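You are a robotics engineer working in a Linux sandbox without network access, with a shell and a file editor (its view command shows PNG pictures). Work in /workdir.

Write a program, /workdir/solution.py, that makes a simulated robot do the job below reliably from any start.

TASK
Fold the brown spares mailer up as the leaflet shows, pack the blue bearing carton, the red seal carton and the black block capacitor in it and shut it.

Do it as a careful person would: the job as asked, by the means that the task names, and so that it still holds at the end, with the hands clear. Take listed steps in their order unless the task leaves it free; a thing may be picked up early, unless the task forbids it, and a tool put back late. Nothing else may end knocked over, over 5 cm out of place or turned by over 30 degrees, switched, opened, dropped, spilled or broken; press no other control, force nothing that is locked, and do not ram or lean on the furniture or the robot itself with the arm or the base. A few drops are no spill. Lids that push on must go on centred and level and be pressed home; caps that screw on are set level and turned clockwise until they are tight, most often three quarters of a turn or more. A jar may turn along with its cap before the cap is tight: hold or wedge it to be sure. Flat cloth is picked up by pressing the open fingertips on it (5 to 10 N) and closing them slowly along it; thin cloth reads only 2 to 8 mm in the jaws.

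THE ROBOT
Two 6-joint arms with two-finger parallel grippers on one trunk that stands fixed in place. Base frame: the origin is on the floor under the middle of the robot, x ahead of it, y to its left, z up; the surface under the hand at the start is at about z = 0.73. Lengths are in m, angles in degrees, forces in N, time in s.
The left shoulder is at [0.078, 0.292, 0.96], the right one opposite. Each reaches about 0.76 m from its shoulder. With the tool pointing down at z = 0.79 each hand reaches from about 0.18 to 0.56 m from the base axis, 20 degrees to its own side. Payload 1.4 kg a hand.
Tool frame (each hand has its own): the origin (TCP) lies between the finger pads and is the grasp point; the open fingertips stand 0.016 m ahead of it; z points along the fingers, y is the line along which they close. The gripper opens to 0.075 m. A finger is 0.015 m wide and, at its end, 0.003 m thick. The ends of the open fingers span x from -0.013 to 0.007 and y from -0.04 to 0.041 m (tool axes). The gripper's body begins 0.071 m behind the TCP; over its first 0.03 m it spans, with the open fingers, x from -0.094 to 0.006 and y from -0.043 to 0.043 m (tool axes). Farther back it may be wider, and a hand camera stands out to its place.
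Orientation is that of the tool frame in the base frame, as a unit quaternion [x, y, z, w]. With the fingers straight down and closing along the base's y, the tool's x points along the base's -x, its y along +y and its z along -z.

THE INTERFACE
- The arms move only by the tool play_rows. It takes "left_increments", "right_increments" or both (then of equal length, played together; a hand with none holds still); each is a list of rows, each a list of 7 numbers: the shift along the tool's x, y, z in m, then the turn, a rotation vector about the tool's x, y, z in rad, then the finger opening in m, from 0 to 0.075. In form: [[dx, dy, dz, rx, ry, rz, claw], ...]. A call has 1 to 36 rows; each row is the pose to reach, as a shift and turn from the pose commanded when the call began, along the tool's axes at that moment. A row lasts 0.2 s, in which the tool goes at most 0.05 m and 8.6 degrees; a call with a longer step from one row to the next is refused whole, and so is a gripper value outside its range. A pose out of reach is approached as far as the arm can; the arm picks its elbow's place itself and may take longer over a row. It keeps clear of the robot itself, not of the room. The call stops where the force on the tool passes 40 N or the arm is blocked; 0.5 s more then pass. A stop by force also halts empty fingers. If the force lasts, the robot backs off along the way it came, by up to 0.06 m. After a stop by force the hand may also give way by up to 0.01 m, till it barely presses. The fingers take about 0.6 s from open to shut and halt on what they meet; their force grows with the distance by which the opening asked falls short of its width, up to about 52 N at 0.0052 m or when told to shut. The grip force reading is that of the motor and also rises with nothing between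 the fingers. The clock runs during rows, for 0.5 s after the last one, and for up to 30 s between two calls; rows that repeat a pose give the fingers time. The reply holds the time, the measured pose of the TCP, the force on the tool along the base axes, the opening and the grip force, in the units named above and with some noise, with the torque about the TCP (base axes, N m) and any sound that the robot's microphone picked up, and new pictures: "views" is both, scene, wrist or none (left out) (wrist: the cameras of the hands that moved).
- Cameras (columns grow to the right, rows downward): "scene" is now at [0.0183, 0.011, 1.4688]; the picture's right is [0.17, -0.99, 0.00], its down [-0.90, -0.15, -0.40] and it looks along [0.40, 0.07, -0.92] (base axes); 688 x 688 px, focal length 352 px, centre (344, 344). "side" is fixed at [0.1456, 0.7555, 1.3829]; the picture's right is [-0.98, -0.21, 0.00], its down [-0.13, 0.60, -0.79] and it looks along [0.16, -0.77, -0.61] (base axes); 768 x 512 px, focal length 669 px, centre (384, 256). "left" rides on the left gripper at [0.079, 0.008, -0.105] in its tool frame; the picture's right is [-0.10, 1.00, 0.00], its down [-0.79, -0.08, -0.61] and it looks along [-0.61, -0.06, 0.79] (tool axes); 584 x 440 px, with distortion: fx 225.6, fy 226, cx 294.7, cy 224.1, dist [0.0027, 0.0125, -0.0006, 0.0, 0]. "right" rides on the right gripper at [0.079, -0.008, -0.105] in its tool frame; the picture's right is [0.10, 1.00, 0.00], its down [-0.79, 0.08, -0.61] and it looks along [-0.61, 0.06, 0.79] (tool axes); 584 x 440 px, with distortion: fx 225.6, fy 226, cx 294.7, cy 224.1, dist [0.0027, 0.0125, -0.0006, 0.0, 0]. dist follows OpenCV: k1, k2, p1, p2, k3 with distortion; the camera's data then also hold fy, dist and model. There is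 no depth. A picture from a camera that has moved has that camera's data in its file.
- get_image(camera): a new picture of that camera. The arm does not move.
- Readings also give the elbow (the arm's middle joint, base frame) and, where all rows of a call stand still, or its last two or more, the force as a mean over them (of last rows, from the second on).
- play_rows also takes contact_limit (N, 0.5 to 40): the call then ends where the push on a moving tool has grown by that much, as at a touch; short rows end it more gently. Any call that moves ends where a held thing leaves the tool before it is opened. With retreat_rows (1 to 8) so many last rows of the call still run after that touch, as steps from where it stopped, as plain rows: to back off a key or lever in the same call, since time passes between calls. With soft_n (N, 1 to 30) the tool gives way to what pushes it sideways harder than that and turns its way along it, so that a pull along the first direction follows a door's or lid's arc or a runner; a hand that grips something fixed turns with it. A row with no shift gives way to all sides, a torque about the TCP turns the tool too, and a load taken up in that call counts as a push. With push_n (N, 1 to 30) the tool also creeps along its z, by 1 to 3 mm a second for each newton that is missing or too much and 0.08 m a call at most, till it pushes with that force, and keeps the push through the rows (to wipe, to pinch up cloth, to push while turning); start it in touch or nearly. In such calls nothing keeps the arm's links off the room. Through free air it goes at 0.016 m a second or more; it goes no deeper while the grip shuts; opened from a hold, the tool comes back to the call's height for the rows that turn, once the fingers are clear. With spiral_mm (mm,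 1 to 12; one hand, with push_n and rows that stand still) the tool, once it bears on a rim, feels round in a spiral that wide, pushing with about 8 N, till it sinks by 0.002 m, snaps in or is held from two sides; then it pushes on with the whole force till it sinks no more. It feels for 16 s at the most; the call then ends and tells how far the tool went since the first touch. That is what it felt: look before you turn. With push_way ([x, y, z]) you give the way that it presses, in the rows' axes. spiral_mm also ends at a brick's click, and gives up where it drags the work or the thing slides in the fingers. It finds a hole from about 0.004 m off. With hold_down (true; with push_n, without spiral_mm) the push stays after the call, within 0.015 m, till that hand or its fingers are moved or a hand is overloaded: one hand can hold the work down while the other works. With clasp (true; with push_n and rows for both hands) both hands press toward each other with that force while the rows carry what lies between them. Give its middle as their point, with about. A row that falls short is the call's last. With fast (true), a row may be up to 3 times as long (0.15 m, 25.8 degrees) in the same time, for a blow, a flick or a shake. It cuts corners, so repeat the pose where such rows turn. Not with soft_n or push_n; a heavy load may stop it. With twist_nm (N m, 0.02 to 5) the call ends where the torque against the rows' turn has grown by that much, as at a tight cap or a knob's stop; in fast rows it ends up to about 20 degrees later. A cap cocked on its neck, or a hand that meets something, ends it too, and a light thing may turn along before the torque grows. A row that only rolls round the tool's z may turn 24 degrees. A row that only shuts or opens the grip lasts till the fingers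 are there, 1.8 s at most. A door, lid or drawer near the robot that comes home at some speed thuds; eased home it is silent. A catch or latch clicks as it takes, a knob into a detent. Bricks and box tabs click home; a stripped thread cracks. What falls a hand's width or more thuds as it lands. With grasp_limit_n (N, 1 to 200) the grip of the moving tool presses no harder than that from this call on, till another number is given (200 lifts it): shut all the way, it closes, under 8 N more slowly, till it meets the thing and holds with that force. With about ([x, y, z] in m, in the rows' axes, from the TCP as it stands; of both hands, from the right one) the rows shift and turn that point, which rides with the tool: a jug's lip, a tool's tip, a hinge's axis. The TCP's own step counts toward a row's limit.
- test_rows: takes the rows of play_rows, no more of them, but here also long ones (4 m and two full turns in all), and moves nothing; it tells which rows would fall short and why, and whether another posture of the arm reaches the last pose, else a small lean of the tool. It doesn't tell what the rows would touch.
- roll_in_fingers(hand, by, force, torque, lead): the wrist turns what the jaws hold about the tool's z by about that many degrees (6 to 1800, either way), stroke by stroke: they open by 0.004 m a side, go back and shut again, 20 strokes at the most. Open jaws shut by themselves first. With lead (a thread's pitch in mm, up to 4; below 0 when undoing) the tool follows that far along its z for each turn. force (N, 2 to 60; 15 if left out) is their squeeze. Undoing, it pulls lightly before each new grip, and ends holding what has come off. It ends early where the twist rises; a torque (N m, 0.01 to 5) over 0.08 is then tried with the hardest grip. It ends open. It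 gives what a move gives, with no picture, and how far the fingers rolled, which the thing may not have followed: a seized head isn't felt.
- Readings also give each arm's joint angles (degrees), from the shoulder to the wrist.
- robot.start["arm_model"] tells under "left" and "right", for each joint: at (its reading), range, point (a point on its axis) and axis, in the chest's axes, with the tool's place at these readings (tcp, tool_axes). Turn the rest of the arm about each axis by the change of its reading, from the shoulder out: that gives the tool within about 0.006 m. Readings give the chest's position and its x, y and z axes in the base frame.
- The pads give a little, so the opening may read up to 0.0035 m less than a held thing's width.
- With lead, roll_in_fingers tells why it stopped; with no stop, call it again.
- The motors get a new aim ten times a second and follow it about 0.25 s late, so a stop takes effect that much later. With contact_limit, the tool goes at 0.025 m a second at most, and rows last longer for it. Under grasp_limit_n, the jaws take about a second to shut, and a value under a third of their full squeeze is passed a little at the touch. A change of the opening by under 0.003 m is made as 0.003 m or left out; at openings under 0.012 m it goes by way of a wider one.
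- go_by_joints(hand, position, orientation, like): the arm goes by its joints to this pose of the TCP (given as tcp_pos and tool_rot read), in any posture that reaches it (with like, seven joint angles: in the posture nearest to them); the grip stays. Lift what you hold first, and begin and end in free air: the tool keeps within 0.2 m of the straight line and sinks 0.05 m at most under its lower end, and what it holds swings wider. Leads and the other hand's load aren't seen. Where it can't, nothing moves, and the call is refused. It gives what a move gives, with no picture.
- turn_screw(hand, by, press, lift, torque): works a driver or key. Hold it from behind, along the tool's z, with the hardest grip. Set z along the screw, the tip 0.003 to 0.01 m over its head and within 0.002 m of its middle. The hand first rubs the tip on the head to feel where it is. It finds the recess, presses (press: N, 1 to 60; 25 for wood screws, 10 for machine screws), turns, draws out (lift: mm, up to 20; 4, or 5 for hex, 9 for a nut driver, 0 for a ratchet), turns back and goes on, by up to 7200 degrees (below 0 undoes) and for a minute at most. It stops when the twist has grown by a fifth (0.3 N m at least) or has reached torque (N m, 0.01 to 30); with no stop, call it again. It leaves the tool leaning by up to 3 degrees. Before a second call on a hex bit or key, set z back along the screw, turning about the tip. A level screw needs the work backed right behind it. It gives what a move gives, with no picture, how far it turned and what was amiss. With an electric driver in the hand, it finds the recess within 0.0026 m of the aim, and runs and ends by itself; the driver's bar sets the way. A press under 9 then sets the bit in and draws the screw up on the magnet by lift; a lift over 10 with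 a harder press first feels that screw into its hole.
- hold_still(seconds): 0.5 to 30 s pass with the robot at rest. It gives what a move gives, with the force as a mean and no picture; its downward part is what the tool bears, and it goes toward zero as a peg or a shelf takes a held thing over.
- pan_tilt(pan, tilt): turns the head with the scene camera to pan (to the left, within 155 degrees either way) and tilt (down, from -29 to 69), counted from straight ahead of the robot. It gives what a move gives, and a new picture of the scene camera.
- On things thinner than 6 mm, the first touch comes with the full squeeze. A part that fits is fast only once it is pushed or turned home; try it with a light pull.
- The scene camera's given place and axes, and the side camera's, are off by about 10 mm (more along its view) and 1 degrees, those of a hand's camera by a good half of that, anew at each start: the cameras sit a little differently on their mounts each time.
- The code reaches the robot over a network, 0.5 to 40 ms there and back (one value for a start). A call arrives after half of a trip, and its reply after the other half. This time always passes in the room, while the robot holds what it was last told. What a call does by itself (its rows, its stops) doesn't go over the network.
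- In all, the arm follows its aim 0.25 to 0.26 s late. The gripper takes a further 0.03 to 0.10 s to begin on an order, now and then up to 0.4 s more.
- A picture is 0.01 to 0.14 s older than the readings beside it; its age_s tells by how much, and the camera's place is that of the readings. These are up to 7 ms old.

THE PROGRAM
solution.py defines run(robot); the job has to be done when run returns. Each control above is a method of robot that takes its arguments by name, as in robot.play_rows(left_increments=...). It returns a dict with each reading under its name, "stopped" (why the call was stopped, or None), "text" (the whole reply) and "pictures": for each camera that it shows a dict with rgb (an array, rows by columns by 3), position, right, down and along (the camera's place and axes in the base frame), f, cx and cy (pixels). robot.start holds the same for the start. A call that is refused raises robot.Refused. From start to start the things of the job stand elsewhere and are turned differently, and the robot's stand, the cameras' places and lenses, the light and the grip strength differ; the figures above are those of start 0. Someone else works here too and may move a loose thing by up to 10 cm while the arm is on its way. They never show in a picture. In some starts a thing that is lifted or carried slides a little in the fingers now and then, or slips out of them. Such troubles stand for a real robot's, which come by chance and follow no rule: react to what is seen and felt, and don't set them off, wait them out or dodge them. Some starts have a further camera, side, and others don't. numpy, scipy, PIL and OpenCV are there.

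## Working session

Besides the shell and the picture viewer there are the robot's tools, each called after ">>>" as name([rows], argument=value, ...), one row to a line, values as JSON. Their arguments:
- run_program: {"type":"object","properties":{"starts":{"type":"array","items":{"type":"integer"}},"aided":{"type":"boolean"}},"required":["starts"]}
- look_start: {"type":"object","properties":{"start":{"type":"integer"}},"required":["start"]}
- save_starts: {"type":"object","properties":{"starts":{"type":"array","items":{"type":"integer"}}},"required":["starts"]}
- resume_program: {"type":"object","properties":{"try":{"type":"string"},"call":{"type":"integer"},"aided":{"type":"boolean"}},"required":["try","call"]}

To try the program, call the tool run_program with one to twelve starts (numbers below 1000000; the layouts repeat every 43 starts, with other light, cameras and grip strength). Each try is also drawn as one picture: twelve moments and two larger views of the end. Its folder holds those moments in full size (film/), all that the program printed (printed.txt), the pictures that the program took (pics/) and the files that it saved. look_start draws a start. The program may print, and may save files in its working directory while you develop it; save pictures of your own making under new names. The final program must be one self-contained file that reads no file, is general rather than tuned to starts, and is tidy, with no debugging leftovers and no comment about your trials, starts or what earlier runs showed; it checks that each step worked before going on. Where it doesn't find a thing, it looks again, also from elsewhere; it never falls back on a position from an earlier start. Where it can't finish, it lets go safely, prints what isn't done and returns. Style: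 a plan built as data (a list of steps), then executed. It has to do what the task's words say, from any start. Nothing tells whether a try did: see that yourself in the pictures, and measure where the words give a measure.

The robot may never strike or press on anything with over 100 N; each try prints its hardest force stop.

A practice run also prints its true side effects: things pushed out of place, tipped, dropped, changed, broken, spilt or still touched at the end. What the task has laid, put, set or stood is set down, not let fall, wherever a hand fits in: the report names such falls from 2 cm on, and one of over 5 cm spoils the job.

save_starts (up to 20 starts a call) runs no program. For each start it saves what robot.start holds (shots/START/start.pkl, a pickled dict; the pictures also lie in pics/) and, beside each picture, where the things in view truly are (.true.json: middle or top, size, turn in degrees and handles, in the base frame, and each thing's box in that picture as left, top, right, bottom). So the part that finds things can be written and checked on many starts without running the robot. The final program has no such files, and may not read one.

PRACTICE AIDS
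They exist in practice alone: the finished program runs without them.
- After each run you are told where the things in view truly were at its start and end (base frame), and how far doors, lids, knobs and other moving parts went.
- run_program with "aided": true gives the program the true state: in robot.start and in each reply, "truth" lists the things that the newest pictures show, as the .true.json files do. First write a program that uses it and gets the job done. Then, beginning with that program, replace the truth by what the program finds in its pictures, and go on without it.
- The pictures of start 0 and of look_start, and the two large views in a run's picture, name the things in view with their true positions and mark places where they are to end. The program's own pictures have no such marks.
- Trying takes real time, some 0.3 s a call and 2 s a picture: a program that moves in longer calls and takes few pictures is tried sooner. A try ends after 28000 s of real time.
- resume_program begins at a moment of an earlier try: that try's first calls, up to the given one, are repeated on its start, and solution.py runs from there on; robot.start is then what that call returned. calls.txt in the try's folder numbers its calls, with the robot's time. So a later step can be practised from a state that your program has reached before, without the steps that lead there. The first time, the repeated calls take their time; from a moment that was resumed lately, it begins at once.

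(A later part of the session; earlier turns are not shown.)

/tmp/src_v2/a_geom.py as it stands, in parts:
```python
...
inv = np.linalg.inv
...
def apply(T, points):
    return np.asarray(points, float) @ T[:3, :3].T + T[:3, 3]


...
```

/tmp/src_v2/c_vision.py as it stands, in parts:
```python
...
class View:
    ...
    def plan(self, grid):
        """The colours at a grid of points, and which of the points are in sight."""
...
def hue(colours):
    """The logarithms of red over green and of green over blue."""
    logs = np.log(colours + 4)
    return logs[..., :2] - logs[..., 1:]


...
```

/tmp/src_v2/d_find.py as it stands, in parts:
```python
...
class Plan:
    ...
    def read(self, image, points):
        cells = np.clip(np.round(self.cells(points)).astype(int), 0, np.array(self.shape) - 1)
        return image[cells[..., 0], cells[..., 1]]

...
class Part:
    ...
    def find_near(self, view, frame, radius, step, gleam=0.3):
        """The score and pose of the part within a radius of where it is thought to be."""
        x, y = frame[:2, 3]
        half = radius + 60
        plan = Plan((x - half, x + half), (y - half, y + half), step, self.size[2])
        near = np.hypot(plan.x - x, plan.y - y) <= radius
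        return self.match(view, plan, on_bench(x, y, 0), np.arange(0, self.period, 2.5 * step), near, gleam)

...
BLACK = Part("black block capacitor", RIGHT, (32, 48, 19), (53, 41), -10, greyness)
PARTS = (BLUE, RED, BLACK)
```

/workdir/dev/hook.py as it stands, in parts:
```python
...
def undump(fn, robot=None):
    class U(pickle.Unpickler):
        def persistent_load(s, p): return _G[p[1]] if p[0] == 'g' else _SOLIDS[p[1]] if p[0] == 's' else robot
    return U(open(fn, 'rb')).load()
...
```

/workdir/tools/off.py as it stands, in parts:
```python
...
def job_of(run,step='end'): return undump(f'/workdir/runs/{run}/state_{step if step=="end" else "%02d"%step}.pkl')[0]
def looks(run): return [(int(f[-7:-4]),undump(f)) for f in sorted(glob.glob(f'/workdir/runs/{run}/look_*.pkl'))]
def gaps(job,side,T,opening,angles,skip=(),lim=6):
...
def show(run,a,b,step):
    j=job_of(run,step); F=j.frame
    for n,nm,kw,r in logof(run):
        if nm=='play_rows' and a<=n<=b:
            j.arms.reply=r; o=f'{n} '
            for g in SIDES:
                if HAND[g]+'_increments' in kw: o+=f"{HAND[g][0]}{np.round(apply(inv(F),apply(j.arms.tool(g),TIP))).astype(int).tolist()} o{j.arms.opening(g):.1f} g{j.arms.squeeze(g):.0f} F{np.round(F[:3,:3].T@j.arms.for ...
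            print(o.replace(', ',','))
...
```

```bash
cd /workdir; cat src/f_job.py; cat src/b_model.py
```

```text
# ---------------------------------------------------------------- the job

WORK, SWING = on_bench(385, 0, -90), on_bench(310, 0, -90)
MIDDLE = np.array([0, 55.0, 0])
DOWN = axes(-UP, np.array([-1.0, 0, 0]))
OPEN, SLACK, HARD, GENTLE = 75, 24, 200, 9
PACK_TILT, GRIP_TILTS = 30, (30, 15, 0, 38, 45, -15, -30, 52, -40)
SIDE_WALL = {"front ear": 90, "back ear": 90, "outer": 90, "top": 82, "inner": 98}
OPEN_BOX = {"front": 90, "back": 90, **{(name, side): angle for name, angle in SIDE_WALL.items() for side in SIDES}}
LOOKOUTS = (((270, 330, 970), 0.55), ((250, 130, 975), 0.5), ((420, 250, 945), 0.38))
TOUCHES = [(side * x, y) for side in SIDES for x, y in ((193, 0), (125, 0), (55, 0), (60, -83), (60, 83), (55, 170), (45, 240))]
CALIBRATION_POSES = (((150, -40, 150), 0, (0, 0, 0)), ((170, 0, 130), 0, (0, 0, 90)), ((100, -50, 100), 0, (30, 0, 90)),
                     ((130, 40, 110), 0, (52, 25, 0)), ((200, 0, 80), 0, (52, 0, 0)), ((130, 14, 100), 38, (0, 0, 0)),
                     ((70, 50, 130), 0, (70, 0, 90)), ((110, -70, 100), 0, (32, 0, 60)))


def ready(side):
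    return placed((270, -270 * side, 930), DOWN)


def aside(side):
    return placed((270, -330 * side, 970), DOWN)


def raised(T, height):
    return shift(z=height) @ T


def walls(frame, angles):
    return [(PANELS[name].solid, frame @ T, 22) for name, T in unfold(angles).items()
            if apply(T, PANELS[name].solid.corners)[:, 2].max() > 10]


def apart(A, B):
    """The distance and the angle between two poses."""
    return norm((A - B)[:3, 3]), norm(turn_of(inv(A) @ B))


class Bench:
    """What is where on the bench, and how to get the blank and the parts into place."""

    def __init__(self, robot):
        self.arms = Arms(robot)
        self.frame, self.angles = WORK, dict.fromkeys(PANELS, 0.0)
        self.places, self.holds = {}, {}
        self.attempt = 0
        self.plan = whole_bench(5)
        self.top = self.clear = np.zeros(self.plan.shape, bool)

    def at(self, side, point, R, force=None, offset=TIP):
        """A tool pose given in the mailer's frame, pushing with a force."""
        T = self.frame @ placed(point, R, offset)
        return T if force is None else loaded(side, T, self.frame[:3, :3] @ force, offset)

    def go(self, side, *waypoints, **options):
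        return self.arms.move({side: waypoints}, **options)

    def tip_height(self, side):
        return apply(self.arms.tool(side), TIP)[2] - BENCH

    def settle(self, side, T, opening):
        """Goes to a pose in free air and makes up for what the joints' friction leaves."""
        self.go(side, (T, opening), dwell=1)
        for _ in range(2):
            miss = (T - self.arms.tool(side))[:3, 3]
            if 1.5 < norm(miss) < 12:
                self.go(side, shift(*miss) @ self.arms.aim(side), dwell=1)

    def both(self, path, **options):
        return self.arms.move({side: path(side) for side in SIDES}, **options)

    def close(self, side, limit=HARD):
        """Shuts the fingers till they rest, and returns their opening."""
        for _ in range(5):
            self.go(side, 0, grasp_limit_n=limit, may_stop=True)
            if self.arms.squeeze(side) > 0.5 * min(limit, 30) or self.arms.opening(side) < 1:
                break
        return self.arms.opening(side)

    def press(self, side, force):
        """Bears down with a force, going by what is felt."""
        for _ in range(3):
            missing = force - self.arms.force(side)[2]
            if abs(missing) > 2.5:
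                self.go(side, loaded(side, self.arms.aim(side), -missing * UP), dwell=1, may_stop=True)

    def views(self, cameras=(SCENE, *SIDES)):
        return [self.arms.view(camera) for camera in cameras]

    def free(self, side, T, opening, things=()):
        """Whether an arm can take a pose without touching the robot's beam or the things."""
        if spare(side, T) < 5:
            return False
        points = np.vstack([apply(P, solid.points) for solid, P in arm_solids(side, T, opening)])
        return BEAM.gap(np.eye(4), points) > 15 and all(solid.gap(P, points) > gap for solid, P, gap in things)

    def free_way(self, side, poses, opening, things):
        """Whether an arm is free all the way from pose to pose."""
        steps = (between(A, B, share) for A, B in zip(poses, poses[1:])
                 for share in np.linspace(0, 1, 2 + int(max(np.divide(apart(A, B), (25, 10)))))[1:-1])
        return all(self.free(side, T, opening, things) for T in chain(poses, steps))

    def withdraw(self, side):
        """A hand lets go and backs away."""
        T = self.arms.tool(side)
        self.holds.pop(side, None)
        self.go(side, (T, self.arms.opening(side)), may_stop=True)
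        if self.arms.squeeze(side) > 3 or self.arms.opening(side) < 15:
            self.go(side, min(self.arms.opening(side) + 38, OPEN), grasp_limit_n=HARD, may_stop=True)
        if T[2, 3] < BENCH + 170:
            self.go(side, raised(T @ shift(z=-80), 30), speed=100, may_stop=True)
        self.go(side, ready(side), may_stop=True)

    def recover(self):
        for side in SIDES:
            if side not in self.holds:
                self.withdraw(side)

    def let_go(self):
        for side in SIDES:
            self.withdraw(side)

    # ---- looking round

    def find_blank(self):
        self.both(lambda side: [(aside(side), OPEN)], grasp_limit_n=HARD)
        for pan, tilt in ((0, 58), (-20, 55), (20, 55), (0, 45)):
            self.arms.call("pan_tilt", pan=pan, tilt=tilt)
            self.arms.hues.clear()
            frame = find_blank(self.arms.view(SCENE))
            if frame is not None:
                self.frame = frame
                return
        raise Failed("the blank is not to be seen")

    def calibrate(self):
        """Looks at the blank from many postures, to learn where hands and cameras really are."""
        calibration = self.arms.calibration
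        views = self.views()
        for (x, y, z), tilt, lean in CALIBRATION_POSES:
            self.both(lambda side: [WORK @ placed((side * x, y, z), rx(tilt) @ leaning(side, *lean))], dwell=2)
            views += self.views(SIDES)
        self.both(lambda side: [aside(side)], dwell=2)
        views += self.views([SCENE])
        before, after = find_blank(views[0]), find_blank(views[-1])
        expect(before is not None and after is not None, "the blank is not to be seen")
        expect(max(apart(before, after)) < 3, "the blank was moved")
        calibration.frames.append(after)
        earlier = list(calibration.sightings)
        for search in (40, 0):
            calibration.sightings = list(earlier)
            for view in views:
                view.pose = calibration.camera(view.camera, view.given, view.reading)
                seen_from, fit = sight_blank(view, calibration.frames[-1], search * (view.camera != SCENE))
                if fit.share > 0.45 and fit.support > 25:
                    calibration.add(view, seen_from, fit.covariance)
            misses = calibration.solve()[len(earlier):]
        self.frame = calibration.frames[-1]
        for camera in CAMERAS:
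            self.arms.hues[camera] = measure_hues([view for view in views if view.camera == camera], self.frame)
        expect((misses < 2.5).sum() >= 14, "the pictures of the blank do not agree")

    def find_parts(self, parts):
        """Finds parts anywhere on the bench, from other postures if need be.  Returns the views."""
        found, taken = dict.fromkeys(parts, (0, None)), []
        for (x, y, z), enough in LOOKOUTS:
            self.both(lambda side: [placed((x, -y * side, z), DOWN)], dwell=2)
            views = self.views()
            taken += views
            found.update({part: max(best, part.search(views), key=lambda pair: pair[0])
                          for part, best in found.items() if best[0] < enough})
            missing = [part for part, (score, _) in found.items() if score < enough]
            if not missing:
                self.places.update({part: place for part, (_, place) in found.items()})
                return taken
        raise Failed(f"the {missing[0].name} is not to be seen")

    def survey(self):
        """Finds the parts and maps the bench top."""
        plan, views = self.plan, self.find_parts(PARTS)
        bare = np.any([(view.benchness(colours) > 0.75) & shown for view in views
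                       for colours, shown in [view.plan(plan.grid)]], axis=0)
        bare = cv2.medianBlur(bare.astype(np.uint8), 3)
        _, labels, stats, _ = cv2.connectedComponentsWithStats(cv2.morphologyEx(bare, cv2.MORPH_OPEN, np.ones((3, 3))))
        points = plan.grid[(labels > 0) & (stats[labels, cv2.CC_STAT_AREA] * plan.step ** 2 > 2e4)][:, :2]
        expect(len(points), "the bench is not to be seen")
        ours = plan.mask(footprint(self.frame) + [part.footprint(T) for part, T in self.places.items()], 15)
        self.top = plan.mask([points[ConvexHull(points).vertices]])
        self.clear = self.top & (ours | (bare > 0))

    def span(self):
        """From where to where the bench is clear straight ahead of the robot."""
        ahead, xs = np.abs(self.plan.y[0]) < 140, self.plan.x[:, 0]
        edge = xs[(self.top[:, ahead].mean(1) > 0.5).argmax()]
        return edge, xs[((self.clear[:, ahead].mean(1) < 0.65) & (xs > edge + 300) | (xs == xs[-1])).argmax()]

    # ---- the parts

    def obstacles(self, but=None):
        """The bodies that stand on the bench, each with its pose and the gap to keep from it."""
        return [(part.solid, T, 7) for part, T in self.places.items() if part is not but] + walls(self.frame, self.angles)

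    def grips(self, part, place, any_way=False):
        """The ways in which the part's hand can take it, as a pose in the part's frame and a width, the easiest
        first.  To be packed, it must be taken squarely across its first size with the hand at the packing tilt."""
        side, things = part.side, self.obstacles(part) + ([] if any_way else walls(WORK, OPEN_BOX))
        for askew, tilt in product((0, 12, -12), GRIP_TILTS) if any_way else [(0, PACK_TILT)]:
            grips = [(placed((0, 0, 2.5 + 6.5 * abs(sind(tilt))), rz(yaw + askew) @ rx(tilt) @ leaning(side)),
                      part.size[yaw // 90 % 2])
                     for yaw in range(0, 360, 90 if any_way else part.period)]
            for grip, width in sorted(grips, key=lambda pair: apart(ready(side), place @ pair[0])[1]):
                if self.free_way(side, [place @ grip, raised(place @ grip, 70), ready(side)], width + SLACK, things):
                    yield grip, width

    def handy(self, part, place):
        return next(self.grips(part, place), None) is not None

    def reach_for(self, part, any_way=False):
        """Brings the hand over a part, looking for it from just above or, where glare hides it, from afar.
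        Returns the grip and its width, or None if the hand cannot take the part as it lies."""
        side, confirmed = part.side, False
        for _ in range(4):
            place = self.places[part]
            grip, width = next(self.grips(part, place, any_way), (None, 0))
            if grip is None:
                return None
            self.go(side, (raised(place @ grip, 70), width + SLACK), dwell=2)
            seen = part.sight(*self.views([side]), place)
            if seen is None and confirmed:
                return grip, width
            if seen is None:
                self.go(side, ready(side))
                self.find_parts([part])
                confirmed = apart(place, self.places[part])[0] < 10
                continue
            turned = wrap(yaw_of(seen) - yaw_of(place), part.period)
            self.places[part] = on_bench(*seen[:2, 3], yaw_of(place) + turned)
            if apart(place, seen)[0] < 15 and abs(turned) < 12:
                return grip, width
        raise Failed(f"the {part.name} is not where it was seen")

    def take(self, part, hold, leeway=0):
        """Picks up the part that the hand has reached for.  Returns the grip."""
        expect(hold, f"the {part.name} lies where the hand cannot take it")
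        side, (grip, width) = part.side, hold
        T = self.places[part] @ grip
        self.settle(side, raised(T, 32), width + SLACK)
        down = self.go(side, raised(self.arms.aim(side), -32), speed=25, contact_limit=6, may_stop=True)
        opening = self.close(side, GENTLE) if down or self.arms.tool(side)[2, 3] < T[2, 3] + 4 else 0
        if not any(-4 < opening - size < 4 + leeway for size in (width, part.size[2])):
            self.go(side, width + SLACK)
            self.go(side, raised(T, 70))
            raise Failed(f"the hand missed the {part.name}")
        return grip

    def carry(self, part, *waypoints, **options):
        opening = self.arms.opening(part.side)
        done = self.go(part.side, *waypoints, may_stop=True, laden=True, **options)
        expect((done or "contact_limit" in options) and self.arms.opening(part.side) > opening - 7, f"the {part.name} slipped out")
        return done

    def room(self, part):
        """Where on the bench a part is out of the way of all that happens to the blank."""
        plan, frames = self.plan, self.drag_path() + [on_bench(x, 0, -90) for x in (310, 350, 385)]
        swept = [shape for frame in frames for shape in footprint(frame)] + [np.array(oblong(345, 445, -320, 320))]
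        return ~plan.mask(swept, 50) & (-part.side * plan.y > 205) & (np.hypot(plan.x - 60, plan.y + 300 * part.side) < 560)

    def ways_aside(self, part, grip):
        """Places where a part is in nobody's way and handy for packing, the best first, each with the way there."""
        side, plan, start = part.side, self.plan, self.places[part]
        others = plan.mask([other.footprint(T) for other, T in self.places.items() if other is not part])
        crowding = np.maximum(60 - plan.distance(~self.clear), 0) * 2 + np.maximum(80 - plan.distance(others), 0) * 2
        cost = (np.hypot(plan.x - start[0, 3], plan.y - start[1, 3]) * 0.1 + crowding + 2 * plan.distance(self.room(part))
                + np.maximum(np.abs(np.hypot(plan.x - 60, plan.y + 300 * side) - 410) - 110, 0))

        def takeable(place):
            """The other parts that can be taken while this one lies at a place: squarely, if their turn has been."""
            self.places[part] = place
            parts = {other for other, T in self.places.items() if other is not part
                     and next(self.grips(other, T, any_way=PARTS.index(other) > PARTS.index(part)), None)}
            self.places[part] = start
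            return parts

        before = takeable(shift(x=-1000))
        for i, turned in product(np.argsort(cost, axis=None)[:900:6], (0, 45, -45, 90, -90)):
            x, y = plan.x.flat[i], plan.y.flat[i]
            place = on_bench(x, y, atan2d(y + 300 * side, x - 60) - atan2d(*-grip[1::-1, 0]) + turned)
            way = [raised(between(start, place, share) @ grip, 35) for share in np.linspace(0, 1, 5)]
            if (self.free(side, place @ grip, OPEN, self.obstacles(part)) and self.handy(part, place)
                    and self.free_way(side, way[1:] + [raised(place @ grip, 70), ready(side)], OPEN, walls(self.frame, self.angles))
                    and takeable(place) >= before):
                yield place, way

    def move_aside(self, part):
        """Puts a part where it is in nobody's way and handy for packing, unless it lies so already."""
        side = part.side
        out_of_the_way = self.plan.read(self.plan.distance(self.room(part)), self.places[part][:3, 3]) < 12
        if out_of_the_way and self.handy(part, self.places[part]):
            return
        grip = self.take(part, self.reach_for(part, any_way=True), leeway=3)
        place, way = next(self.ways_aside(part, grip), (self.places[part], []))
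        self.carry(part, *way, raised(place @ grip, 10), speed=120)
        self.places[part] = place
        self.go(side, place @ grip, speed=25, contact_limit=4, may_stop=True)
        self.go(side, self.arms.opening(side) + SLACK)
        self.go(side, raised(place @ grip, 70), ready(side))
        expect(way, f"there is no room for the {part.name}")

    # ---- squaring the blank

    def goal(self):
        return on_bench(np.clip(self.span()[0] + 75, 365, 410), 0, -90)

    def drag_path(self):
        """Poses of the blank on its way to where it is folded, short of what stands behind it."""
        start, goal = (T @ shift(*MIDDLE) for T in (self.frame, self.goal()))
        distance, angle = apart(start, goal)
        path = [between(start, goal, share) @ shift(*-MIDDLE)
                for share in np.linspace(0, 1, 2 + int(max(distance / 25, angle / 9)))]
        limit = max(self.span()[1] - 15, *(np.vstack(footprint(T))[:, 0].max() for T in (path[0], path[-1])))
        return [shift(x=min(0, limit - np.vstack(footprint(T))[:, 0].max())) @ T for T in path]

    def drag_ways(self, side, path):
        """For each place where a hand may press on the blank, its poses for as far as it can follow the path."""
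        things, inland = self.obstacles(), self.plan.distance(~self.top)
        for point in TOUCHES:
            way = (placed(p, WORK[:3, :3] @ rx(np.interp(p[0], (350, 620), (0, 35))) @ leaning(side, 20))
                   for p in (apply(T, (*point, CARD)) for T in path))
            yield list(takewhile(lambda T: self.plan.read(inland, apply(T, TIP)) > 10 and self.free(side, T, 0, things), way))

    def best_drag(self, path):
        """The ways of both hands that get the blank farthest along its path."""
        def abreast(poses):
            return poses[0][1, 3] - poses[1][1, 3] > 130

        pairs = (list(takewhile(abreast, zip(*ways))) for ways in product(*(self.drag_ways(side, path) for side in SIDES)))
        best = max(pairs, key=lambda pair: len(pair) and len(pair) - abs(apart(*pair[0])[0] - 270) / 150)
        expect(len(best) > 1, "the hands cannot drag the blank")
        return dict(zip(SIDES, zip(*best)))

    def drag(self, ways):
        """Both hands press on the blank and take it along, correcting their lag and their push at each waypoint."""
        def onward(side, a, b):
            A, B = ways[side][a], ways[side][b]
            catch_up = shift(*np.clip(0.7 * (A - self.arms.tool(side))[:2, 3], -12, 12))
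            return [loaded(side, catch_up @ B @ inv(A) @ self.arms.aim(side), 0.8 * (self.arms.force(side)[2] - 8) * UP)]

        self.both(lambda side: [(raised(ways[side][0], 60), 0), raised(ways[side][0], 10)])
        self.both(lambda side: [ways[side][0]], speed=30)
        stops = [0, 0, *range(len(ways[LEFT])), -1, -1]
        for a, b in zip(stops, stops[1:]):
            if not self.both(lambda side: onward(side, a, b), speed=80, may_stop=True):
                break
        self.both(lambda side: [self.arms.tool(side), raised(self.arms.tool(side), 60)], speed=80)

    def find_flat(self):
        """Finds the flat blank anew."""
        views = self.views()
        frame = find_blank(views[0])
        expect(frame is not None, "the blank is not to be seen")
        fit = EdgeFit(views, lambda v: (frame @ nudge((v[0], v[1], 0, 0, 0, v[2])), self.angles), (10, 10, 3), (8, 5, 4, 4))
        self.frame = fit.frame

    def square_blank(self):
        """Drags the blank with the fingertips to the middle of the bench, its lid away from the robot."""
        for slack in (1, 1, 1, 1, 1.25, 1.5, 1.75, 2):
            self.both(lambda side: [aside(side)], dwell=1)
            self.find_flat()
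            distance, angle = apart(self.frame, self.goal())
            if distance < 12 * slack and angle < 4 * slack:
                return
            self.drag(self.best_drag(self.drag_path()))
        raise Failed("the blank does not stay where it is dragged")
# ---------------------------------------------------------------- the mailer

CARD = 3.0
HALF_WIDTH, HALF_DEPTH, WALL_TOP = 93.3, 51.6, 64.5
LID_HINGE, LID_HALF, LID_END = 114.5, 82.2, 214.0
EAR_HINGE = 90.0
CREASE_MOMENTS = ((0, 14.5, 90, 175), (0, 1.05, 1.2, 2.1))


class Panel:
    """A stiff part of the blank: its outline as it lies flat, and the crease that it hangs on."""

    def __init__(self, outline, parent=None, hinge=(0, 0), axis=(0, 0)):
        self.parent, self.hinge, self.axis = parent, np.array([*hinge, 0.0]), np.array([*axis, 0.0])
        self.outline = np.array(outline, float)
        self.solid = Solid([(x, y, z) for x, y in outline for z in (-CARD / 2, CARD / 2)])
        self.width = np.ptp(self.outline @ self.axis[:2])
        rim = []
        for a, b in zip(self.outline, np.roll(self.outline, -1, axis=0)):
            count, along = int(round(norm(b - a) / 7)), unit(b - a)
            out = np.array([along[1], -along[0]])
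            out *= np.sign(out @ (a - self.outline.mean(0)))
            rim += [(*(a + (b - a) * (i + 0.5) / count), 0, *along, 0, *out, 0) for i in range(count)]
        self.rim = np.array(rim).reshape(-1, 3, 3)


def oblong(x0, x1, y0, y1):
    return [(x0, y0), (x1, y0), (x1, y1), (x0, y1)]


def make_panels():
    ear = ((90, 54), (137, 55), (137, 97), (112, 110), (90, 111))
    wing = ((82.2, 115.4), (103, 122.6), (122, 138.4), (135.7, 159), (135.7, 187), (82.2, 207))
    tuck = ((77.7, 214), (77.7, 249), (71.6, 264), (56.5, 270))
    inner = ((163.1, -48.5), (223, -45.7), (223, 45.7), (163.1, 48.5))
    panels = {"base": Panel(oblong(-HALF_WIDTH, HALF_WIDTH, -HALF_DEPTH, HALF_DEPTH))}
    for wall, end in (("front", -1), ("back", 1)):
        panels[wall] = Panel(oblong(-90, 90, end * HALF_DEPTH, end * LID_HINGE), "base", (0, end * HALF_DEPTH), (end, 0))
    panels["lid"] = Panel(oblong(-LID_HALF, LID_HALF, LID_HINGE, LID_END), "back", (0, LID_HINGE), (1, 0))
    panels["tuck"] = Panel(list(tuck) + [(-x, y) for x, y in tuck[::-1]], "lid", (0, LID_END), (1, 0))
    for side in SIDES:
        for name, outline, parent, hinge in (
                ("front ear", [(x, -y - (y > 100)) for x, y in ear], "front", EAR_HINGE),
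                ("back ear", ear, "back", EAR_HINGE),
                ("wing", wing, "lid", LID_HALF),
                ("outer", oblong(HALF_WIDTH, 156.3, -52.6, 52.6), "base", HALF_WIDTH),
                ("top", oblong(156.3, 163.1, -49, 49), ("outer", side), 156.3),
                ("inner", inner, ("top", side), 163.1)):
            panels[name, side] = Panel([(side * x, y) for x, y in outline], parent, (side * hinge, 0), (0, -side))
    return panels


PANELS = make_panels()


def unfold(angles, names=PANELS):
    """Where the panels are in the mailer's frame, given the angles of the creases."""
    poses = {None: shift(z=CARD / 2)}

    def place(name):
        if name not in poses:
            panel = PANELS[name]
            poses[name] = place(panel.parent) @ about(turn(angles.get(name, 0) * panel.axis), panel.hinge)
        return poses[name]

    return {name: place(name) for name in names}


def panel_pose(name, angles):
    return unfold(angles, [name])[name]


def spot(name, angles, point):
    """Where a point of the flat blank has got to."""
    return apply(panel_pose(name, angles), point)


def effort(name, angles, point):
    """The force at a point of a panel that bends its crease on, at first elastically and then for good."""
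    panel, angle = PANELS[name], angles[name]
    lever = norm(cross(panel.axis, np.array([*point, 0]) - panel.hinge))
    return panel_pose(name, angles)[:3, 2] * panel.width * np.interp(angle, *CREASE_MOMENTS) / lever
```

```bash
cd /workdir; grep -n "slots" -r src; sed -n '/^class Part/,$p' src/d_find.py; ls runs | tail -15; cat dev/hook.py
```

```text
src/g_fold.py:453:        entry, slot = part.slots
src/g_fold.py:490:        end = start + (part.slots[1], 0) - place[:2, 3]
src/d_find.py:136:    def __init__(self, name, side, size, slots, lean, likeness):
src/d_find.py:137:        self.name, self.side, self.size, self.slots, self.lean, self.likeness = name, side, size, slots, lean, likeness
class Part:
    """One of the things to pack: its size (it is held across the first), where it goes into the box and where it
    comes to lie there, clear of the lid's wings."""

    def __init__(self, name, side, size, slots, lean, likeness):
        self.name, self.side, self.size, self.slots, self.lean, self.likeness = name, side, size, slots, lean, likeness
        self.solid = Solid(block((-size[0] / 2, size[0] / 2), (-size[1] / 2, size[1] / 2), (0, size[2])))
        self.period = 90 if size[0] == size[1] else 180

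    def footprint(self, frame):
        return apply(frame, self.solid.corners[[0, 2, 6, 4]])

    def match(self, view, plan, around, yaws, allowed, gleam=0.3):
        """`gleam` tells how much a pale colour counts, as a top has that mirrors the light."""
        colours, shown = view.plan(plan.grid)
        hues, bench, card = np.moveaxis(hue(colours) - view.bench, -1, 0), view.benchness(colours), view.cardness(colours)
        like = np.maximum(self.likeness(*hues), gleam * greyness(*hues, 0.3) * (1 - np.maximum(bench, card)))
        ground = np.maximum(bench, 0.7 * np.maximum(card, 1 - like)) - 0.7 * like
        return plan.best(like, ground, shown,
                         lambda yaw: [shadow(self.solid, around @ pose(rz(yaw)), view, self.size[2]) - around[:2, 3]],
                         yaws, 9, allowed)

    def find_near(self, view, frame, radius, step, gleam=0.3):
        """The score and pose of the part within a radius of where it is thought to be."""
        x, y = frame[:2, 3]
        half = radius + 60
        plan = Plan((x - half, x + half), (y - half, y + half), step, self.size[2])
        near = np.hypot(plan.x - x, plan.y - y) <= radius
        return self.match(view, plan, on_bench(x, y, 0), np.arange(0, self.period, 2.5 * step), near, gleam)

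    def sight(self, view, frame):
        """The pose of the part in a view from near by, or None.  If it was moved, it must be known by its colour."""
        (stayed, here), (moved, there) = self.find_near(view, frame, 24, 3, 0.8), self.find_near(view, frame, 130, 4)
        score, seen = self.find_near(view, there if moved > max(stayed + 0.1, 0.4) else here, 6, 1, 0.8)
        return seen if score > 0.2 else None

    def find(self, view):
        """The score and pose of the part anywhere within its hand's reach."""
        plan = whole_bench(4, self.size[2] / 2)
        within = norm((plan.grid - shoulder(self.side))[..., :2], axis=-1) < 730
        _, frame = self.match(view, plan, on_bench(*view.pose[:2, 3], 0), range(0, self.period, 30), within)
        return self.find_near(view, frame, 14, 2)

    def search(self, views):
        """The score and pose of the part, where the views have their say on each other's best guesses."""
        guesses = [self.find(view)[1] for view in views]
        checks = [[self.find_near(view, guess, 14, 2) for view in views] for guess in guesses]
        return max(max(checks, key=lambda check: sum(max(score, 0) ** 2 for score, _ in check)), key=lambda pair: pair[0])


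def greyness(red, blue, within=0.09):
    return rise(-np.hypot(red - 0.15, blue + 0.17), -within - 0.08, -within)


def blueness(red, blue):
    return rise(-blue, 0.25, 0.38)


def redness(red, blue):
    return rise(red, 0.25, 0.4) * rise(0.1 * red - blue, 0, 0.1)


BLUE = Part("blue bearing carton", LEFT, (44, 44, 17), (-42, -42), 7, blueness)
RED = Part("red seal carton", LEFT, (38, 38, 20), (9, 5), 0, redness)
BLACK = Part("black block capacitor", RIGHT, (32, 48, 19), (53, 41), -10, greyness)
PARTS = (BLUE, RED, BLACK)
132_start293
132_start294
132_start295
132_start296
132_start297
133_start289
134_start289
135_start289
136_start289
137_start283
138_start283
139_start283
140_start283
141_start279
142_start279


# ======================================================== dev hook
import pickle, sys, time, io, traceback
np.set_printoptions(precision=1, suppress=True, linewidth=200, legacy="1.25")
_G = globals()
def _known():
    K = {id(v): ('g', k) for k, v in _G.items() if isinstance(v, (type, Part)) and getattr(v, '__module__', None) == Part.__module__}
    for i, s in enumerate(_SOLIDS): K[id(s)] = ('s', i)
    return K
_SOLIDS = [BEAM, LIMB, *PALM, *CAMERA_MOUNT, *WRIST, *FINGER[-1], *FINGER[1]]
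def dump(obj, fn, robot=None):
    K = _known(); K[id(robot)] = ('r', 0) if robot is not None else None
    class P(pickle.Pickler):
        def persistent_id(s, o): return K.get(id(o))
    with open(fn, 'wb') as f: P(f).dump(obj)
def undump(fn, robot=None):
    class U(pickle.Unpickler):
        def persistent_load(s, p): return _G[p[1]] if p[0] == 'g' else _SOLIDS[p[1]] if p[0] == 's' else robot
    return U(open(fn, 'rb')).load()
_vi = View.__init__
def _vinit(s, pic): _vi(s, pic); s.raw = np.asarray(pic['rgb'], np.uint8)
View.__init__ = _vinit
View.__getstate__ = lambda s: {k: v for k, v in s.__dict__.items() if k != 'rgb'}
def _vset(s, d): s.floor = 0; s.__dict__.update(d); s.rgb = cv2.GaussianBlur(s.raw.astype(np.float32), (0, 0), 0.6)
View.__setstate__ = _vset
def short(n):
    if isinstance(n, tuple): return ''.join(w[0] for w in n[0].split()) + 'LR'[n[1] > 0]
    return n
def tname(n):
    if isinstance(n, tuple): return HAND[n[1]] + ' ' + {'wing': 'lid wing', 'outer': 'outer wall', 'top': 'wall top', 'inner': 'inner wall'}.get(n[0], n[0])
    return {'front': 'front wall', 'back': 'back wall', 'tuck': 'tuck flap'}.get(n, n)
class Spy:
    def __init__(s, robot): s.r = robot; s.n = 0; s.truth = {}; s.fresh = {}; s.Refused = robot.Refused; s.start = robot.start; s.note(robot.start); s.log = []
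    def note(s, r):
        if 'truth' in r and r.get('pictures'):
            for t in r['truth']:
                n = t['name'].replace('brown spares mailer', 'm'); s.truth[n] = t; s.fresh[n] = getattr(s, 'moves', 0)
    def __getattr__(s, name):
        if name in ('moves',): return 0
        f = getattr(s.r, name)
        def call(**kw):
            try: r = f(**kw)
            except s.Refused as e: print(f'   [{s.n}] REFUSED', name, str(e)[:150]); raise
            s.n += 1
            if name != 'get_image': s.moves += 1
            s.note(r); s.log.append((s.n, name, kw, {k: v for k, v in r.items() if k not in ('pictures', 'text', 'truth')}))
            for k, v in r.items():
                if 'out of reach' in k: print(f'   [{s.n}] REACH', k[:5], str(v)[:110])
            if r.get('stopped') and 'as much as' not in r['stopped'] and 'left the tool' not in r['stopped']: print(f'   [{s.n}] STOP', r['stopped'][11:72])
            if r.get('heard') and 'click' not in r['heard']: print(f'   [{s.n}] heard', r['heard'])
            return r
        return call
    def now(s): return {n: t for n, t in s.truth.items() if s.fresh[n] == s.moves}
def true_angles(job): T = job.arms.robot.now(); return {n: T['m ' + tname(n)]['now'] for n in PANELS if 'm ' + tname(n) in T}
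def state(job):
    T = job.arms.robot.now(); A = true_angles(job); m = T.get('m')
    out = f'{job.frame[0,3]:.0f},{job.frame[1,3]:.0f},{yaw_of(job.frame):.0f}'
    if m: out += f'/{m["centre"][0]*1e3:.0f},{m["centre"][1]*1e3:.0f},{m["yaw"]:.0f}' + (f',t{m["tilt"]}' if m.get('tilt') else '')
    for n, a in job.angles.items():
        if n in getattr(job, 'creases', ()) or abs(a - A.get(n, a)) > 5: out += f' {short(n)}{a:.0f}' + (f'/{A[n]:.0f}' if n in A else '')
    return out
def peek(job, tag=''):
    job.arms.robot.get_image(camera='scene'); print('    ', tag, state(job))
def _note(job, tag):
    if not NOTES(job.stepno): return
    spy = job.arms.robot; [spy.get_image(camera=c) for c in NOTECAMS]; A = true_angles(job); m = spy.now().get('m', {}); old = getattr(job, '_old', {}); job._old = {**old, **A}
    hands = ' '.join(f'{HAND[g][0]}{job.arms.opening(g):.1f}' + str(np.round(job.frame[:3, :3].T @ job.arms.force(g)).astype(int).tolist()).replace(' ', '') for g in SIDES if norm(job.arms.force(g)) > 3 or 0.5 < job.arms.opening(g) < 70)
    print(f'   [{spy.n}] {tag}:', *(f'{short(n)}{a:.0f}' for n, a in A.items() if abs(a - old.get(n, 0)) > (1 if n in ('back', 'front') else 3)), f't{m["tilt"]}' if m.get('tilt') else '', hands)
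Job.note = _note
NOTES = lambda i: True
_locate = Job.locate
def _spylocate(job, creases=(), *a, **k):
    job.creases = dict(creases); out = _locate(job, creases, *a, **k); job._old = {**getattr(job, '_old', {}), **true_angles(job)}; job.seen = state(job)
    if CHEAT:
        A = true_angles(job); m = job.arms.robot.now().get('m'); job.angles.update(A)
        if m and hasattr(job, 'gauge'):
            T = job.gauge @ on_bench(m['centre'][0] * 1e3, m['centre'][1] * 1e3, m['yaw']); d = apart(T, job.frame)
            if d[0] > 4 or d[1] > 2.5: print('   frame off', np.round(d, 1), '-> truth'); job.frame = T
    return out
Job.locate = _spylocate
_flat = Bench.find_flat
def _spyflat(job):
    _flat(job); m = job.arms.robot.now().get('m')
    if m: job.gauge = job.frame @ inv(on_bench(m['centre'][0] * 1e3, m['centre'][1] * 1e3, m['yaw']))
    if NOTES(job.stepno): print('   flat', state(job))
Bench.find_flat = _spyflat
CHEAT = False
NOTES = lambda i: False
_views = Bench.views
def _spyviews(job, *a, **k):
    V = _views(job, *a, **k); spy = job.arms.robot
    if KEEP and job.stepno >= KEEP[0]: dump(dict(views=V, frame=job.frame, angles=dict(job.angles), truth=spy.now(), step=job.stepname, creases=getattr(job, 'creases', {}), gauge=getattr(job, 'gauge', None), caller=sys._getframe(1).f_code.co_name), f'look_{spy.n:03d}.pkl')
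    return V
Bench.views = _spyviews
RESUME = None; STOP = None; KEEP = (2,); EXTRA = None
class Halt(Exception): pass
def _wrap(i, name, step):
    def action(job, *arguments):
        spy = job.arms.robot; job.stepno, job.stepname = i, name
        rep = job.arms.reply; job.arms.reply = {k: v for k, v in rep.items() if k != 'pictures'}
        if not job.attempt: dump((job, spy.n), f'state_{i:02d}.pkl', spy)
        if i == STOP: raise Halt()
        n0 = spy.n
        try: step(job, *arguments)
        except Exception as e:
            if not isinstance(e, Failed): print(traceback.format_exc()[-400:])
            _spyviews(job); print(f'{i} [{n0}-{spy.n}] FAIL', state(job), end=' :: ')
            if not RETRY(i): print(e); raise Halt()
            raise
        if VERBOSE(i) and spy.n > n0: print(f'{i} [{n0}] {name[:20]}: {job.__dict__.pop("seen", "")}')
    return action
def run(robot):
    spy = Spy(robot); first = 0
    if robot.start['t'] > 0.5:
        import glob
        for fn in sorted(glob.glob('/workdir/runs/*/state_[0-9][0-9].pkl'), reverse=True):
            try: job, n = undump(fn, spy)
            except Exception: continue
            r = job.arms.reply
            if abs(r['t'] - robot.start['t']) < 0.6 and all(norm(np.subtract(r[k], robot.start[k])) < 0.002 for k in ('left_tcp_pos', 'right_tcp_pos')): break
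        else: raise RuntimeError('no state')
        first = [s[0] for s in PLAN].index(job.stepname) if job.stepname in [s[0] for s in PLAN] else int(fn[-6:-4])
        print('resume', fn[14:], first); spy.n = n; job.arms.reply = robot.start
    else: job = Job(spy)
    for k, v in Job(spy).__dict__.items(): job.__dict__.setdefault(k, v)
    PLAN[:] = [(name, _wrap(i, name, step), *a) for i, (name, step, *a) in enumerate(PLAN)]
    try: print('UNDONE', execute(job, first)[:1])
    except Halt: pass
    except Exception: print(traceback.format_exc()[-600:])
    if EXTRA: EXTRA(job)
    _spyviews(job); job.arms.reply = {k: v for k, v in job.arms.reply.items() if k != 'pictures'}
    dump((job, spy.n), 'state_end.pkl', spy); pickle.dump(spy.log, open('log.pkl', 'wb'))
VERBOSE = lambda i: i > 5
RETRY = lambda i: True
NOTECAMS = ('scene',)
_si = Job.sight_inside
SHOW_INSIDE = False
def _sit(job, last):
    P = _si(job, last); T = job.arms.robot.truth; m = T.get('m')
    def true(part):
        t = T.get(part.name)
        if not (m and t): return ''
        X = inv(on_bench(m['centre'][0] * 1e3, m['centre'][1] * 1e3, m['yaw'])) @ on_bench(t['centre'][0] * 1e3, t['centre'][1] * 1e3, t['yaw'])
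        return f"/{X[0,3]:.0f},{X[1,3]:.0f},{wrap(yaw_of(X),90):.0f}"
    if SHOW_INSIDE or last not in P or any(abs(p[0, 3] - part.slots[1]) > 8 or abs(p[1, 3]) > 8 for part, p in P.items()):
        print('  ', *(f"{part.name[:3]} {p[0,3]:.0f},{p[1,3]:.0f},{wrap(yaw_of(p),90):.0f}{true(part)}" for part, p in P.items()))
    return P
Job.sight_inside = _sit
```

```bash
cd /workdir; cat runs/142_start279/printed.txt | cut -c1-220 | tail -60; cat dev/offslot.py
```

```text
resume 141_start279/state_19.pkl 19
19 [315-328] FAIL 383,1,-91/376,11,-89 lid-5/-1 :: pack the blue bearing carton: test drop
   blu -59,-20,1/-58,-17,-0
19 [333-361] FAIL 387,3,-92/382,15,-89 tL87/80 :: pack the blue bearing carton: the blue bearing carton lay in the way of the lid's flaps
   blu -59,-20,1/-57,-19,1
19 [366-394] FAIL 390,6,-91/384,17,-89 tL87/80 tR87/81 :: pack the blue bearing carton: the blue bearing carton lay in the way of the lid's flaps
   blu -57,-22,1/-56,-19,1
19 [399-427] FAIL 389,6,-91/383,17,-89 tL87/80 tR88/81 :: pack the blue bearing carton: the blue bearing carton lay in the way of the lid's flaps
   blu -55,-22,1/-55,-20,1
19 [432-460] FAIL 389,6,-91/384,17,-89 tL87/80 iR92/98 :: pack the blue bearing carton: the blue bearing carton lay in the way of the lid's flaps
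   blu -55,-22,1/-55,-21,2
19 [465-493] FAIL 389,6,-91/383,17,-89 tL87/80 tR87/81 :: pack the blue bearing carton: the blue bearing carton lay in the way of the lid's flaps
   blu -43,-8,1/-44,-5,3
20 [504-517] FAIL 391,6,-91/383,17,-89 lid1/1 tL87/80 tR87/81 :: pack the red seal carton: test drop
   blu -43,-8,1/-44,-5,3 red 53,-16,6/56,-14,1
20 [522-550] FAIL 392,-3,-89/386,7,-86 tL88/80 :: pack the red seal carton: the red seal carton lay in the way of the lid's flaps
   blu -43,-8,3/-44,-5,3 red 21,-4,-2/20,-1,-2
   bla 52,-43,-12/56,-32,-18
21 [561-604] FAIL 394,-5,-89/389,7,-86 tR87/81 :: pack the black block capacitor: the black block capacitor lay in the way of the lid's flaps
   bla 56,-30,-11/58,-28,0
21 [609-637] FAIL 392,-5,-88/385,6,-86 :: pack the black block capacitor: the black block capacitor lay in the way of the lid's flaps
   bla 54,-35,-2/57,-32,0
21 [642-670] FAIL 391,-7,-89/384,5,-87 tR86/81 :: pack the black block capacitor: the black block capacitor lay in the way of the lid's flaps
  
21 [675-707] FAIL 391,-6,-89/384,5,-87 lid0/1 tL86/80 :: pack the black block capacitor: the hand missed the black block capacitor
  
21 [712-733] FAIL 391,-6,-89/384,5,-87 lid-2/1 :: pack the black block capacitor: the black block capacitor is not to be seen
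  
21 [737-758] FAIL 392,-7,-89/384,5,-87 lid-0/1 tL87/80 tR86/81 :: pack the black block capacitor: the black block capacitor is not to be seen
   bla 54,-44,-6/56,-36,0
28 [823-837] FAIL 371,-7,-82/364,4,-80 lid39 tR88/81 :: shut the lid: the lid does not stay shut
28 [841-852] FAIL 359,-6,-76/352,4,-74 lid41/43 oR95/90 tR88/81 :: shut the lid: the lid does not stay shut
28 [856-867] FAIL 345,-9,-72/339,0,-70 lid42/43 wR96/103 tR88/81 :: shut the lid: the lid does not stay shut
28 [871-882] FAIL 332,-12,-65/325,-4,-63 lid43/43 wR92/103 tR87/81 :: shut the lid: the lid does not stay shut
UNDONE ['shut the lid']
_put = Job.put_in
def _offput(job, part):
    slots = part.slots; part.slots = OFF.get(part.name[:3], slots)
    try: _put(job, part)
    finally: part.slots = slots
Job.put_in = _offput
SHOW_INSIDE = True
```

```bash
cd /workdir; python - <<'P'
exec(open('/workdir/tools/off.py').read())
show('142_start279',345,358,20)
print()
show('142_start279',478,490,20)
print()
show('142_start279',533,548,20)
P
ls runs/142_start279/pics | sed -n 1,200p | tr '\n' ' '
```

```text
345 r[67,47,91] o2.1 g50 F[1,-1,8] 
349 l[-54,-23,59] o14.3 g0 F[1,1,0] 
350 l[-52,-20,22] o14.3 g0 F[0,1,2] 
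353 l[-53,-21,22] o14.3 g0 F[0,0,3] 
354 l[-50,-19,21] o13.6 g0 F[-4,-8,20] 
355 l[-263,-125,200] o14.3 g0 F[-1,0,0] 
356 r[66,46,93] o30.1 g0 F[0,-1,2] 
357 r[161,47,120] o30.1 g0 F[0,-1,0] 
358 r[278,-115,200] o30.1 g0 F[0,0,-1] 

481 l[-55,-22,60] o14.0 g0 F[0,0,1] 
482 l[-52,-18,22] o14.0 g0 F[0,0,1] 
485 l[-54,-20,22] o14.0 g0 F[0,1,3] 
486 l[-43,-2,22] o14.0 g0 F[-1,-3,7] 
487 l[-262,-125,199] o14.0 g0 F[-1,0,-1] 
488 r[67,48,91] o30.4 g0 F[0,-1,0] 
489 r[159,48,120] o30.4 g0 F[-1,0,0] 
490 r[277,-115,200] o30.4 g0 F[0,-1,-1] 

533 l[-63,51,92] o2.4 g50 F[-1,1,2] 
534 l[-59,47,91] o2.1 g50 F[-1,2,3] 
538 r[63,-13,59] o12.9 g0 F[1,-1,0] 
539 r[62,-11,27] o12.9 g0 F[-2,0,1] 
542 r[62,-13,26] o12.9 g0 F[-2,0,3] 
543 r[16,-2,27] o12.6 g0 F[6,-4,8] 
544 r[278,-115,199] o12.9 g0 F[0,2,1] 
545 l[-62,43,83] o30.1 g0 F[0,-1,1] 
546 l[-152,46,120] o30.1 g0 F[1,0,0] 
547 l[-262,-125,200] o30.1 g0 F[0,0,0] 
357_scene.json 357_scene.png 358_left.json 358_left.png 359_right.json 359_right.png 361_left.json 361_left.png 367_scene.json 367_scene.png 368_left.json 368_left.png 369_right.json 369_right.png 375_scene.json 375_scene.png 376_left.json 376_left.png 377_right.json 377_right.png 379_left.json 379_left.png 381_scene.json 381_scene.png 382_left.json 382_left.png 383_right.json 383_right.png 387_scene.json 387_scene.png 388_left.json 388_left.png 389_right.json 389_right.png 400_scene.json 400_scene.png 401_left.json 401_left.png 402_right.json 402_right.png 408_scene.json 408_scene.png 409_left.json 409_left.png 410_right.json 410_right.png 412_left.json 412_left.png 414_scene.json 414_scene.png 415_left.json 415_left.png 416_right.json 416_right.png 420_scene.json 420_scene.png 421_left.json 421_left.png 422_right.json 422_right.png 433_scene.json 433_scene.png 434_left.json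 434_left.png 435_right.json 435_right.png 441_scene.json 441_scene.png 442_left.json 442_left.png 443_right.json 443_right.png 445_left.json 445_left.png 447_scene.json 447_scene.png 448_left.json 448_left.png 449_right.json 449_right.png 453_scene.json 453_scene.png 454_left.json 454_left.png 455_right.json 455_right.png 466_scene.json 466_scene.png 467_left.json 467_left.png 468_right.json 468_right.png 474_scene.json 474_scene.png 475_left.json 475_left.png 476_right.json 476_right.png 478_left.json 478_left.png 480_scene.json 480_scene.png 481_left.json 481_left.png 482_right.json 482_right.png 486_scene.json 486_scene.png 487_left.json 487_left.png 488_right.json 488_right.png 499_scene.json 499_scene.png 500_left.json 500_left.png 501_right.json 501_right.png 507_scene.json 507_scene.png 508_left.json 508_left.png 509_right.json 509_right.png 511_left.json 511_left.png 513_scene.json 513_scene.png 514_left.json 514_left.png 515_right.json 515_right.png 519_scene.json 519_scene.png 520_left.json 520_left.png 521_right.json 521_right.png 532_scene.json 532_scene.png 533_left.json 533_left.png 534_right.json 534_right.png 540_scene.json 540_scene.png 541_left.json 541_left.png 542_right.json 542_right.png 544_left.json 544_left.png 546_scene.json 546_scene.png 547_left.json 547_left.png 548_right.json 548_right.png 550_left.json 550_left.png 556_scene.json 556_scene.png 557_left.json 557_left.png 558_right.json 558_right.png 564_scene.json 564_scene.png 565_left.json 565_left.png 566_right.json 566_right.png 568_left.json 568_left.png 570_scene.json 570_scene.png 571_left.json 571_left.png 572_right.json 572_right.png 576_scene.json 576_scene.png 577_left.json 577_left.png 578_right.json 578_right.png 589_scene.json 589_scene.png 590_left.json 590_left.png 591_right.json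 591_right.png 597_scene.json 597_scene.png 598_left.json 598_left.png 599_right.json 599_right.png 601_left.json 601_left.png 
```

```bash
cd /workdir; grep -h -E "^   (blu|red|bla) " runs/12[5-9]_*/printed.txt runs/13[01]_*/printed.txt | awk '{print}' | sort | cut -c1-60 | column -c 200 | head -60; sed -n '/def move/,/def view/p' src/e_arms.py; sed -n '/^def loaded/,/^$/p' src/*.py
```

```text
    def move(self, paths, speed=150, spin=35, dwell=0, may_stop=False, laden=False, **options):
        """Plays the waypoints of one hand or both, and returns whether they were played to the end.  A waypoint out of
        reach is left out.  Card that snaps away from the fingers stops the robot as a lost load would; only a laden
        hand takes that for one."""
        for _ in range(5):
            rows, numbers = self.rows(paths, speed, spin)
            stop = self.play({side: steps + steps[-1:] * dwell for side, steps in rows.items()}, **options)
            if stop is None:
                return True
            row, why, short = stop
            if why and (laden or "left the tool" not in why):
                break
            number = numbers[min(row, len(numbers) - 1)]
            paths = {side: path[min(number, len(path) - 1) + (side in short):] for side, path in paths.items()}
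            paths = {side: path for side, path in paths.items() if path}
            if not paths:
                return True
        expect(may_stop, why or "the hand cannot reach that far")
        return False

    def view(self, camera):
def loaded(side, T, force, offset=TIP):
    """The pose to command so that the soft arm, held at T, pushes with `force`."""
    q = joints_for(side, T)[0]
    _, places, ways = arm_at(side, q)
    torques = np.cross(ways, apply(T, offset) - places) @ force
    return arm_at(side, q + np.degrees(torques / JOINT_STIFFNESS))[0]
bash: column: command not found
```

```bash
cd /workdir; python - <<'P'
import glob,re,numpy as np
D={}
for f in glob.glob('runs/1[23]*/printed.txt'):
    n=int(f.split('/')[1].split('_')[0])
    if n>131: continue
    for m in re.finditer(r'(blu|red|bla)\w* (-?\d+),(-?\d+),(-?\d+)(?:/(-?\d+),(-?\d+),(-?\d+))?',open(f).read()):
        D.setdefault(m[1],[]).append((n,int(m[2]),int(m[3]),int(m[4]),m[5] and int(m[5])))
for k,v in D.items(): print(k,len(v),sorted(x[1] for x in v))
P
```

```text
(no output)
```

```bash
cd /workdir; ls runs | sed 's/_.*//' | uniq -c | tail -30 | tr '\n' ';'; echo; cat runs/131_start279/printed.txt | cut -c1-200 | tail; ls runs/132_start286; grep -l "inside" runs/1[23]*/printed.txt | head; ls runs/131_start279 | tr '\n' ' '
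```

```text
      1 113;      1 114;      1 115;     10 116;      1 117;      1 118;      1 119;     12 120;      1 121;     12 122;     12 123;     12 124;     12 125;      1 126;      1 127;      1 128;      1 129;      1 130;     12 131;     12 132;      1 133;      1 134;      1 135;      1 136;      1 137;      1 138;      1 139;      1 140;      1 141;      1 142;
   [403] REACH left  row 1 (row 1: the arm can't take that pose from this posture; short by 0.0 m and 3.0 degrees)
UNDONE []
calls.txt
film
film.png
pics
printed.txt
solution.py
runs/120_start215/printed.txt
runs/120_start216/printed.txt
runs/120_start217/printed.txt
runs/120_start218/printed.txt
runs/120_start219/printed.txt
runs/120_start220/printed.txt
runs/120_start221/printed.txt
runs/120_start222/printed.txt
runs/120_start223/printed.txt
runs/120_start224/printed.txt
calls.txt film.png log.pkl look_038.pkl look_048.pkl look_058.pkl look_320.pkl look_332.pkl look_336.pkl look_338.pkl look_348.pkl look_354.pkl look_366.pkl look_370.pkl printed.txt solution.py state_00.pkl state_01.pkl state_02.pkl state_03.pkl state_04.pkl state_05.pkl state_06.pkl state_07.pkl state_08.pkl state_09.pkl state_10.pkl state_11.pkl state_12.pkl state_13.pkl state_14.pkl state_15.pkl state_16.pkl state_17.pkl state_18.pkl state_19.pkl state_20.pkl state_21.pkl state_22.pkl state_23.pkl state_24.pkl state_25.pkl state_26.pkl state_27.pkl state_28.pkl state_end.pkl 
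```

```bash
cd /workdir; timeout 500 python - <<'P'
exec(open('/workdir/tools/off.py').read())
import os
D={}
for run in sorted(os.listdir('runs')):
    if run.split('_')[0] not in ('125','131','124'): continue
    for f in sorted(glob.glob(f'runs/{run}/look_*.pkl')):
        try: L=undump(f)
        except Exception as e: continue
        if L.get('caller')!='sight_inside': continue
        view=L['views'][0]; frame=L['frame']
        colours, shown = view.plan(apply(frame, np.mgrid[-80:81:4, -48:49:4, 0:1].T[0]))
        view.card = np.median(hue(colours[shown]), axis=0)
        last=[p for p in PARTS if p.name in L['step']][0]
        for part in PARTS[:PARTS.index(last)+1]:
            if part.side!=last.side: continue
            score, place = part.find_near(view, frame, 75, 2, 0.8 * (part is BLACK)); place=inv(frame)@place
            D.setdefault(part.name[:3],[]).append(int(round(place[0,3])))
for k,v in D.items(): print(k,len(v),sorted(v))
P
```

```text
blu 52 [-45, -43, -43, -43, -43, -43, -43, -43, -43, -43, -43, -43, -43, -43, -43, -43, -43, -43, -43, -43, -43, -41, -41, -41, -41, -41, -41, -41, -41, -41, -41, -41, -41, -41, -41, -41, -41, -41, -41, -41, -41, -39, -39, -39, -39, -39, -39, -39, -39, -37, -11, 2]
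red 25 [-17, 1, 1, 3, 3, 3, 3, 3, 5, 5, 5, 5, 5, 5, 5, 5, 5, 5, 5, 5, 5, 5, 7, 7, 9]
bla 32 [-57, -55, -55, -55, -55, -55, -51, -13, -1, 37, 41, 41, 43, 43, 43, 43, 43, 43, 43, 43, 43, 43, 43, 43, 45, 45, 45, 45, 45, 45, 47, 47]
```

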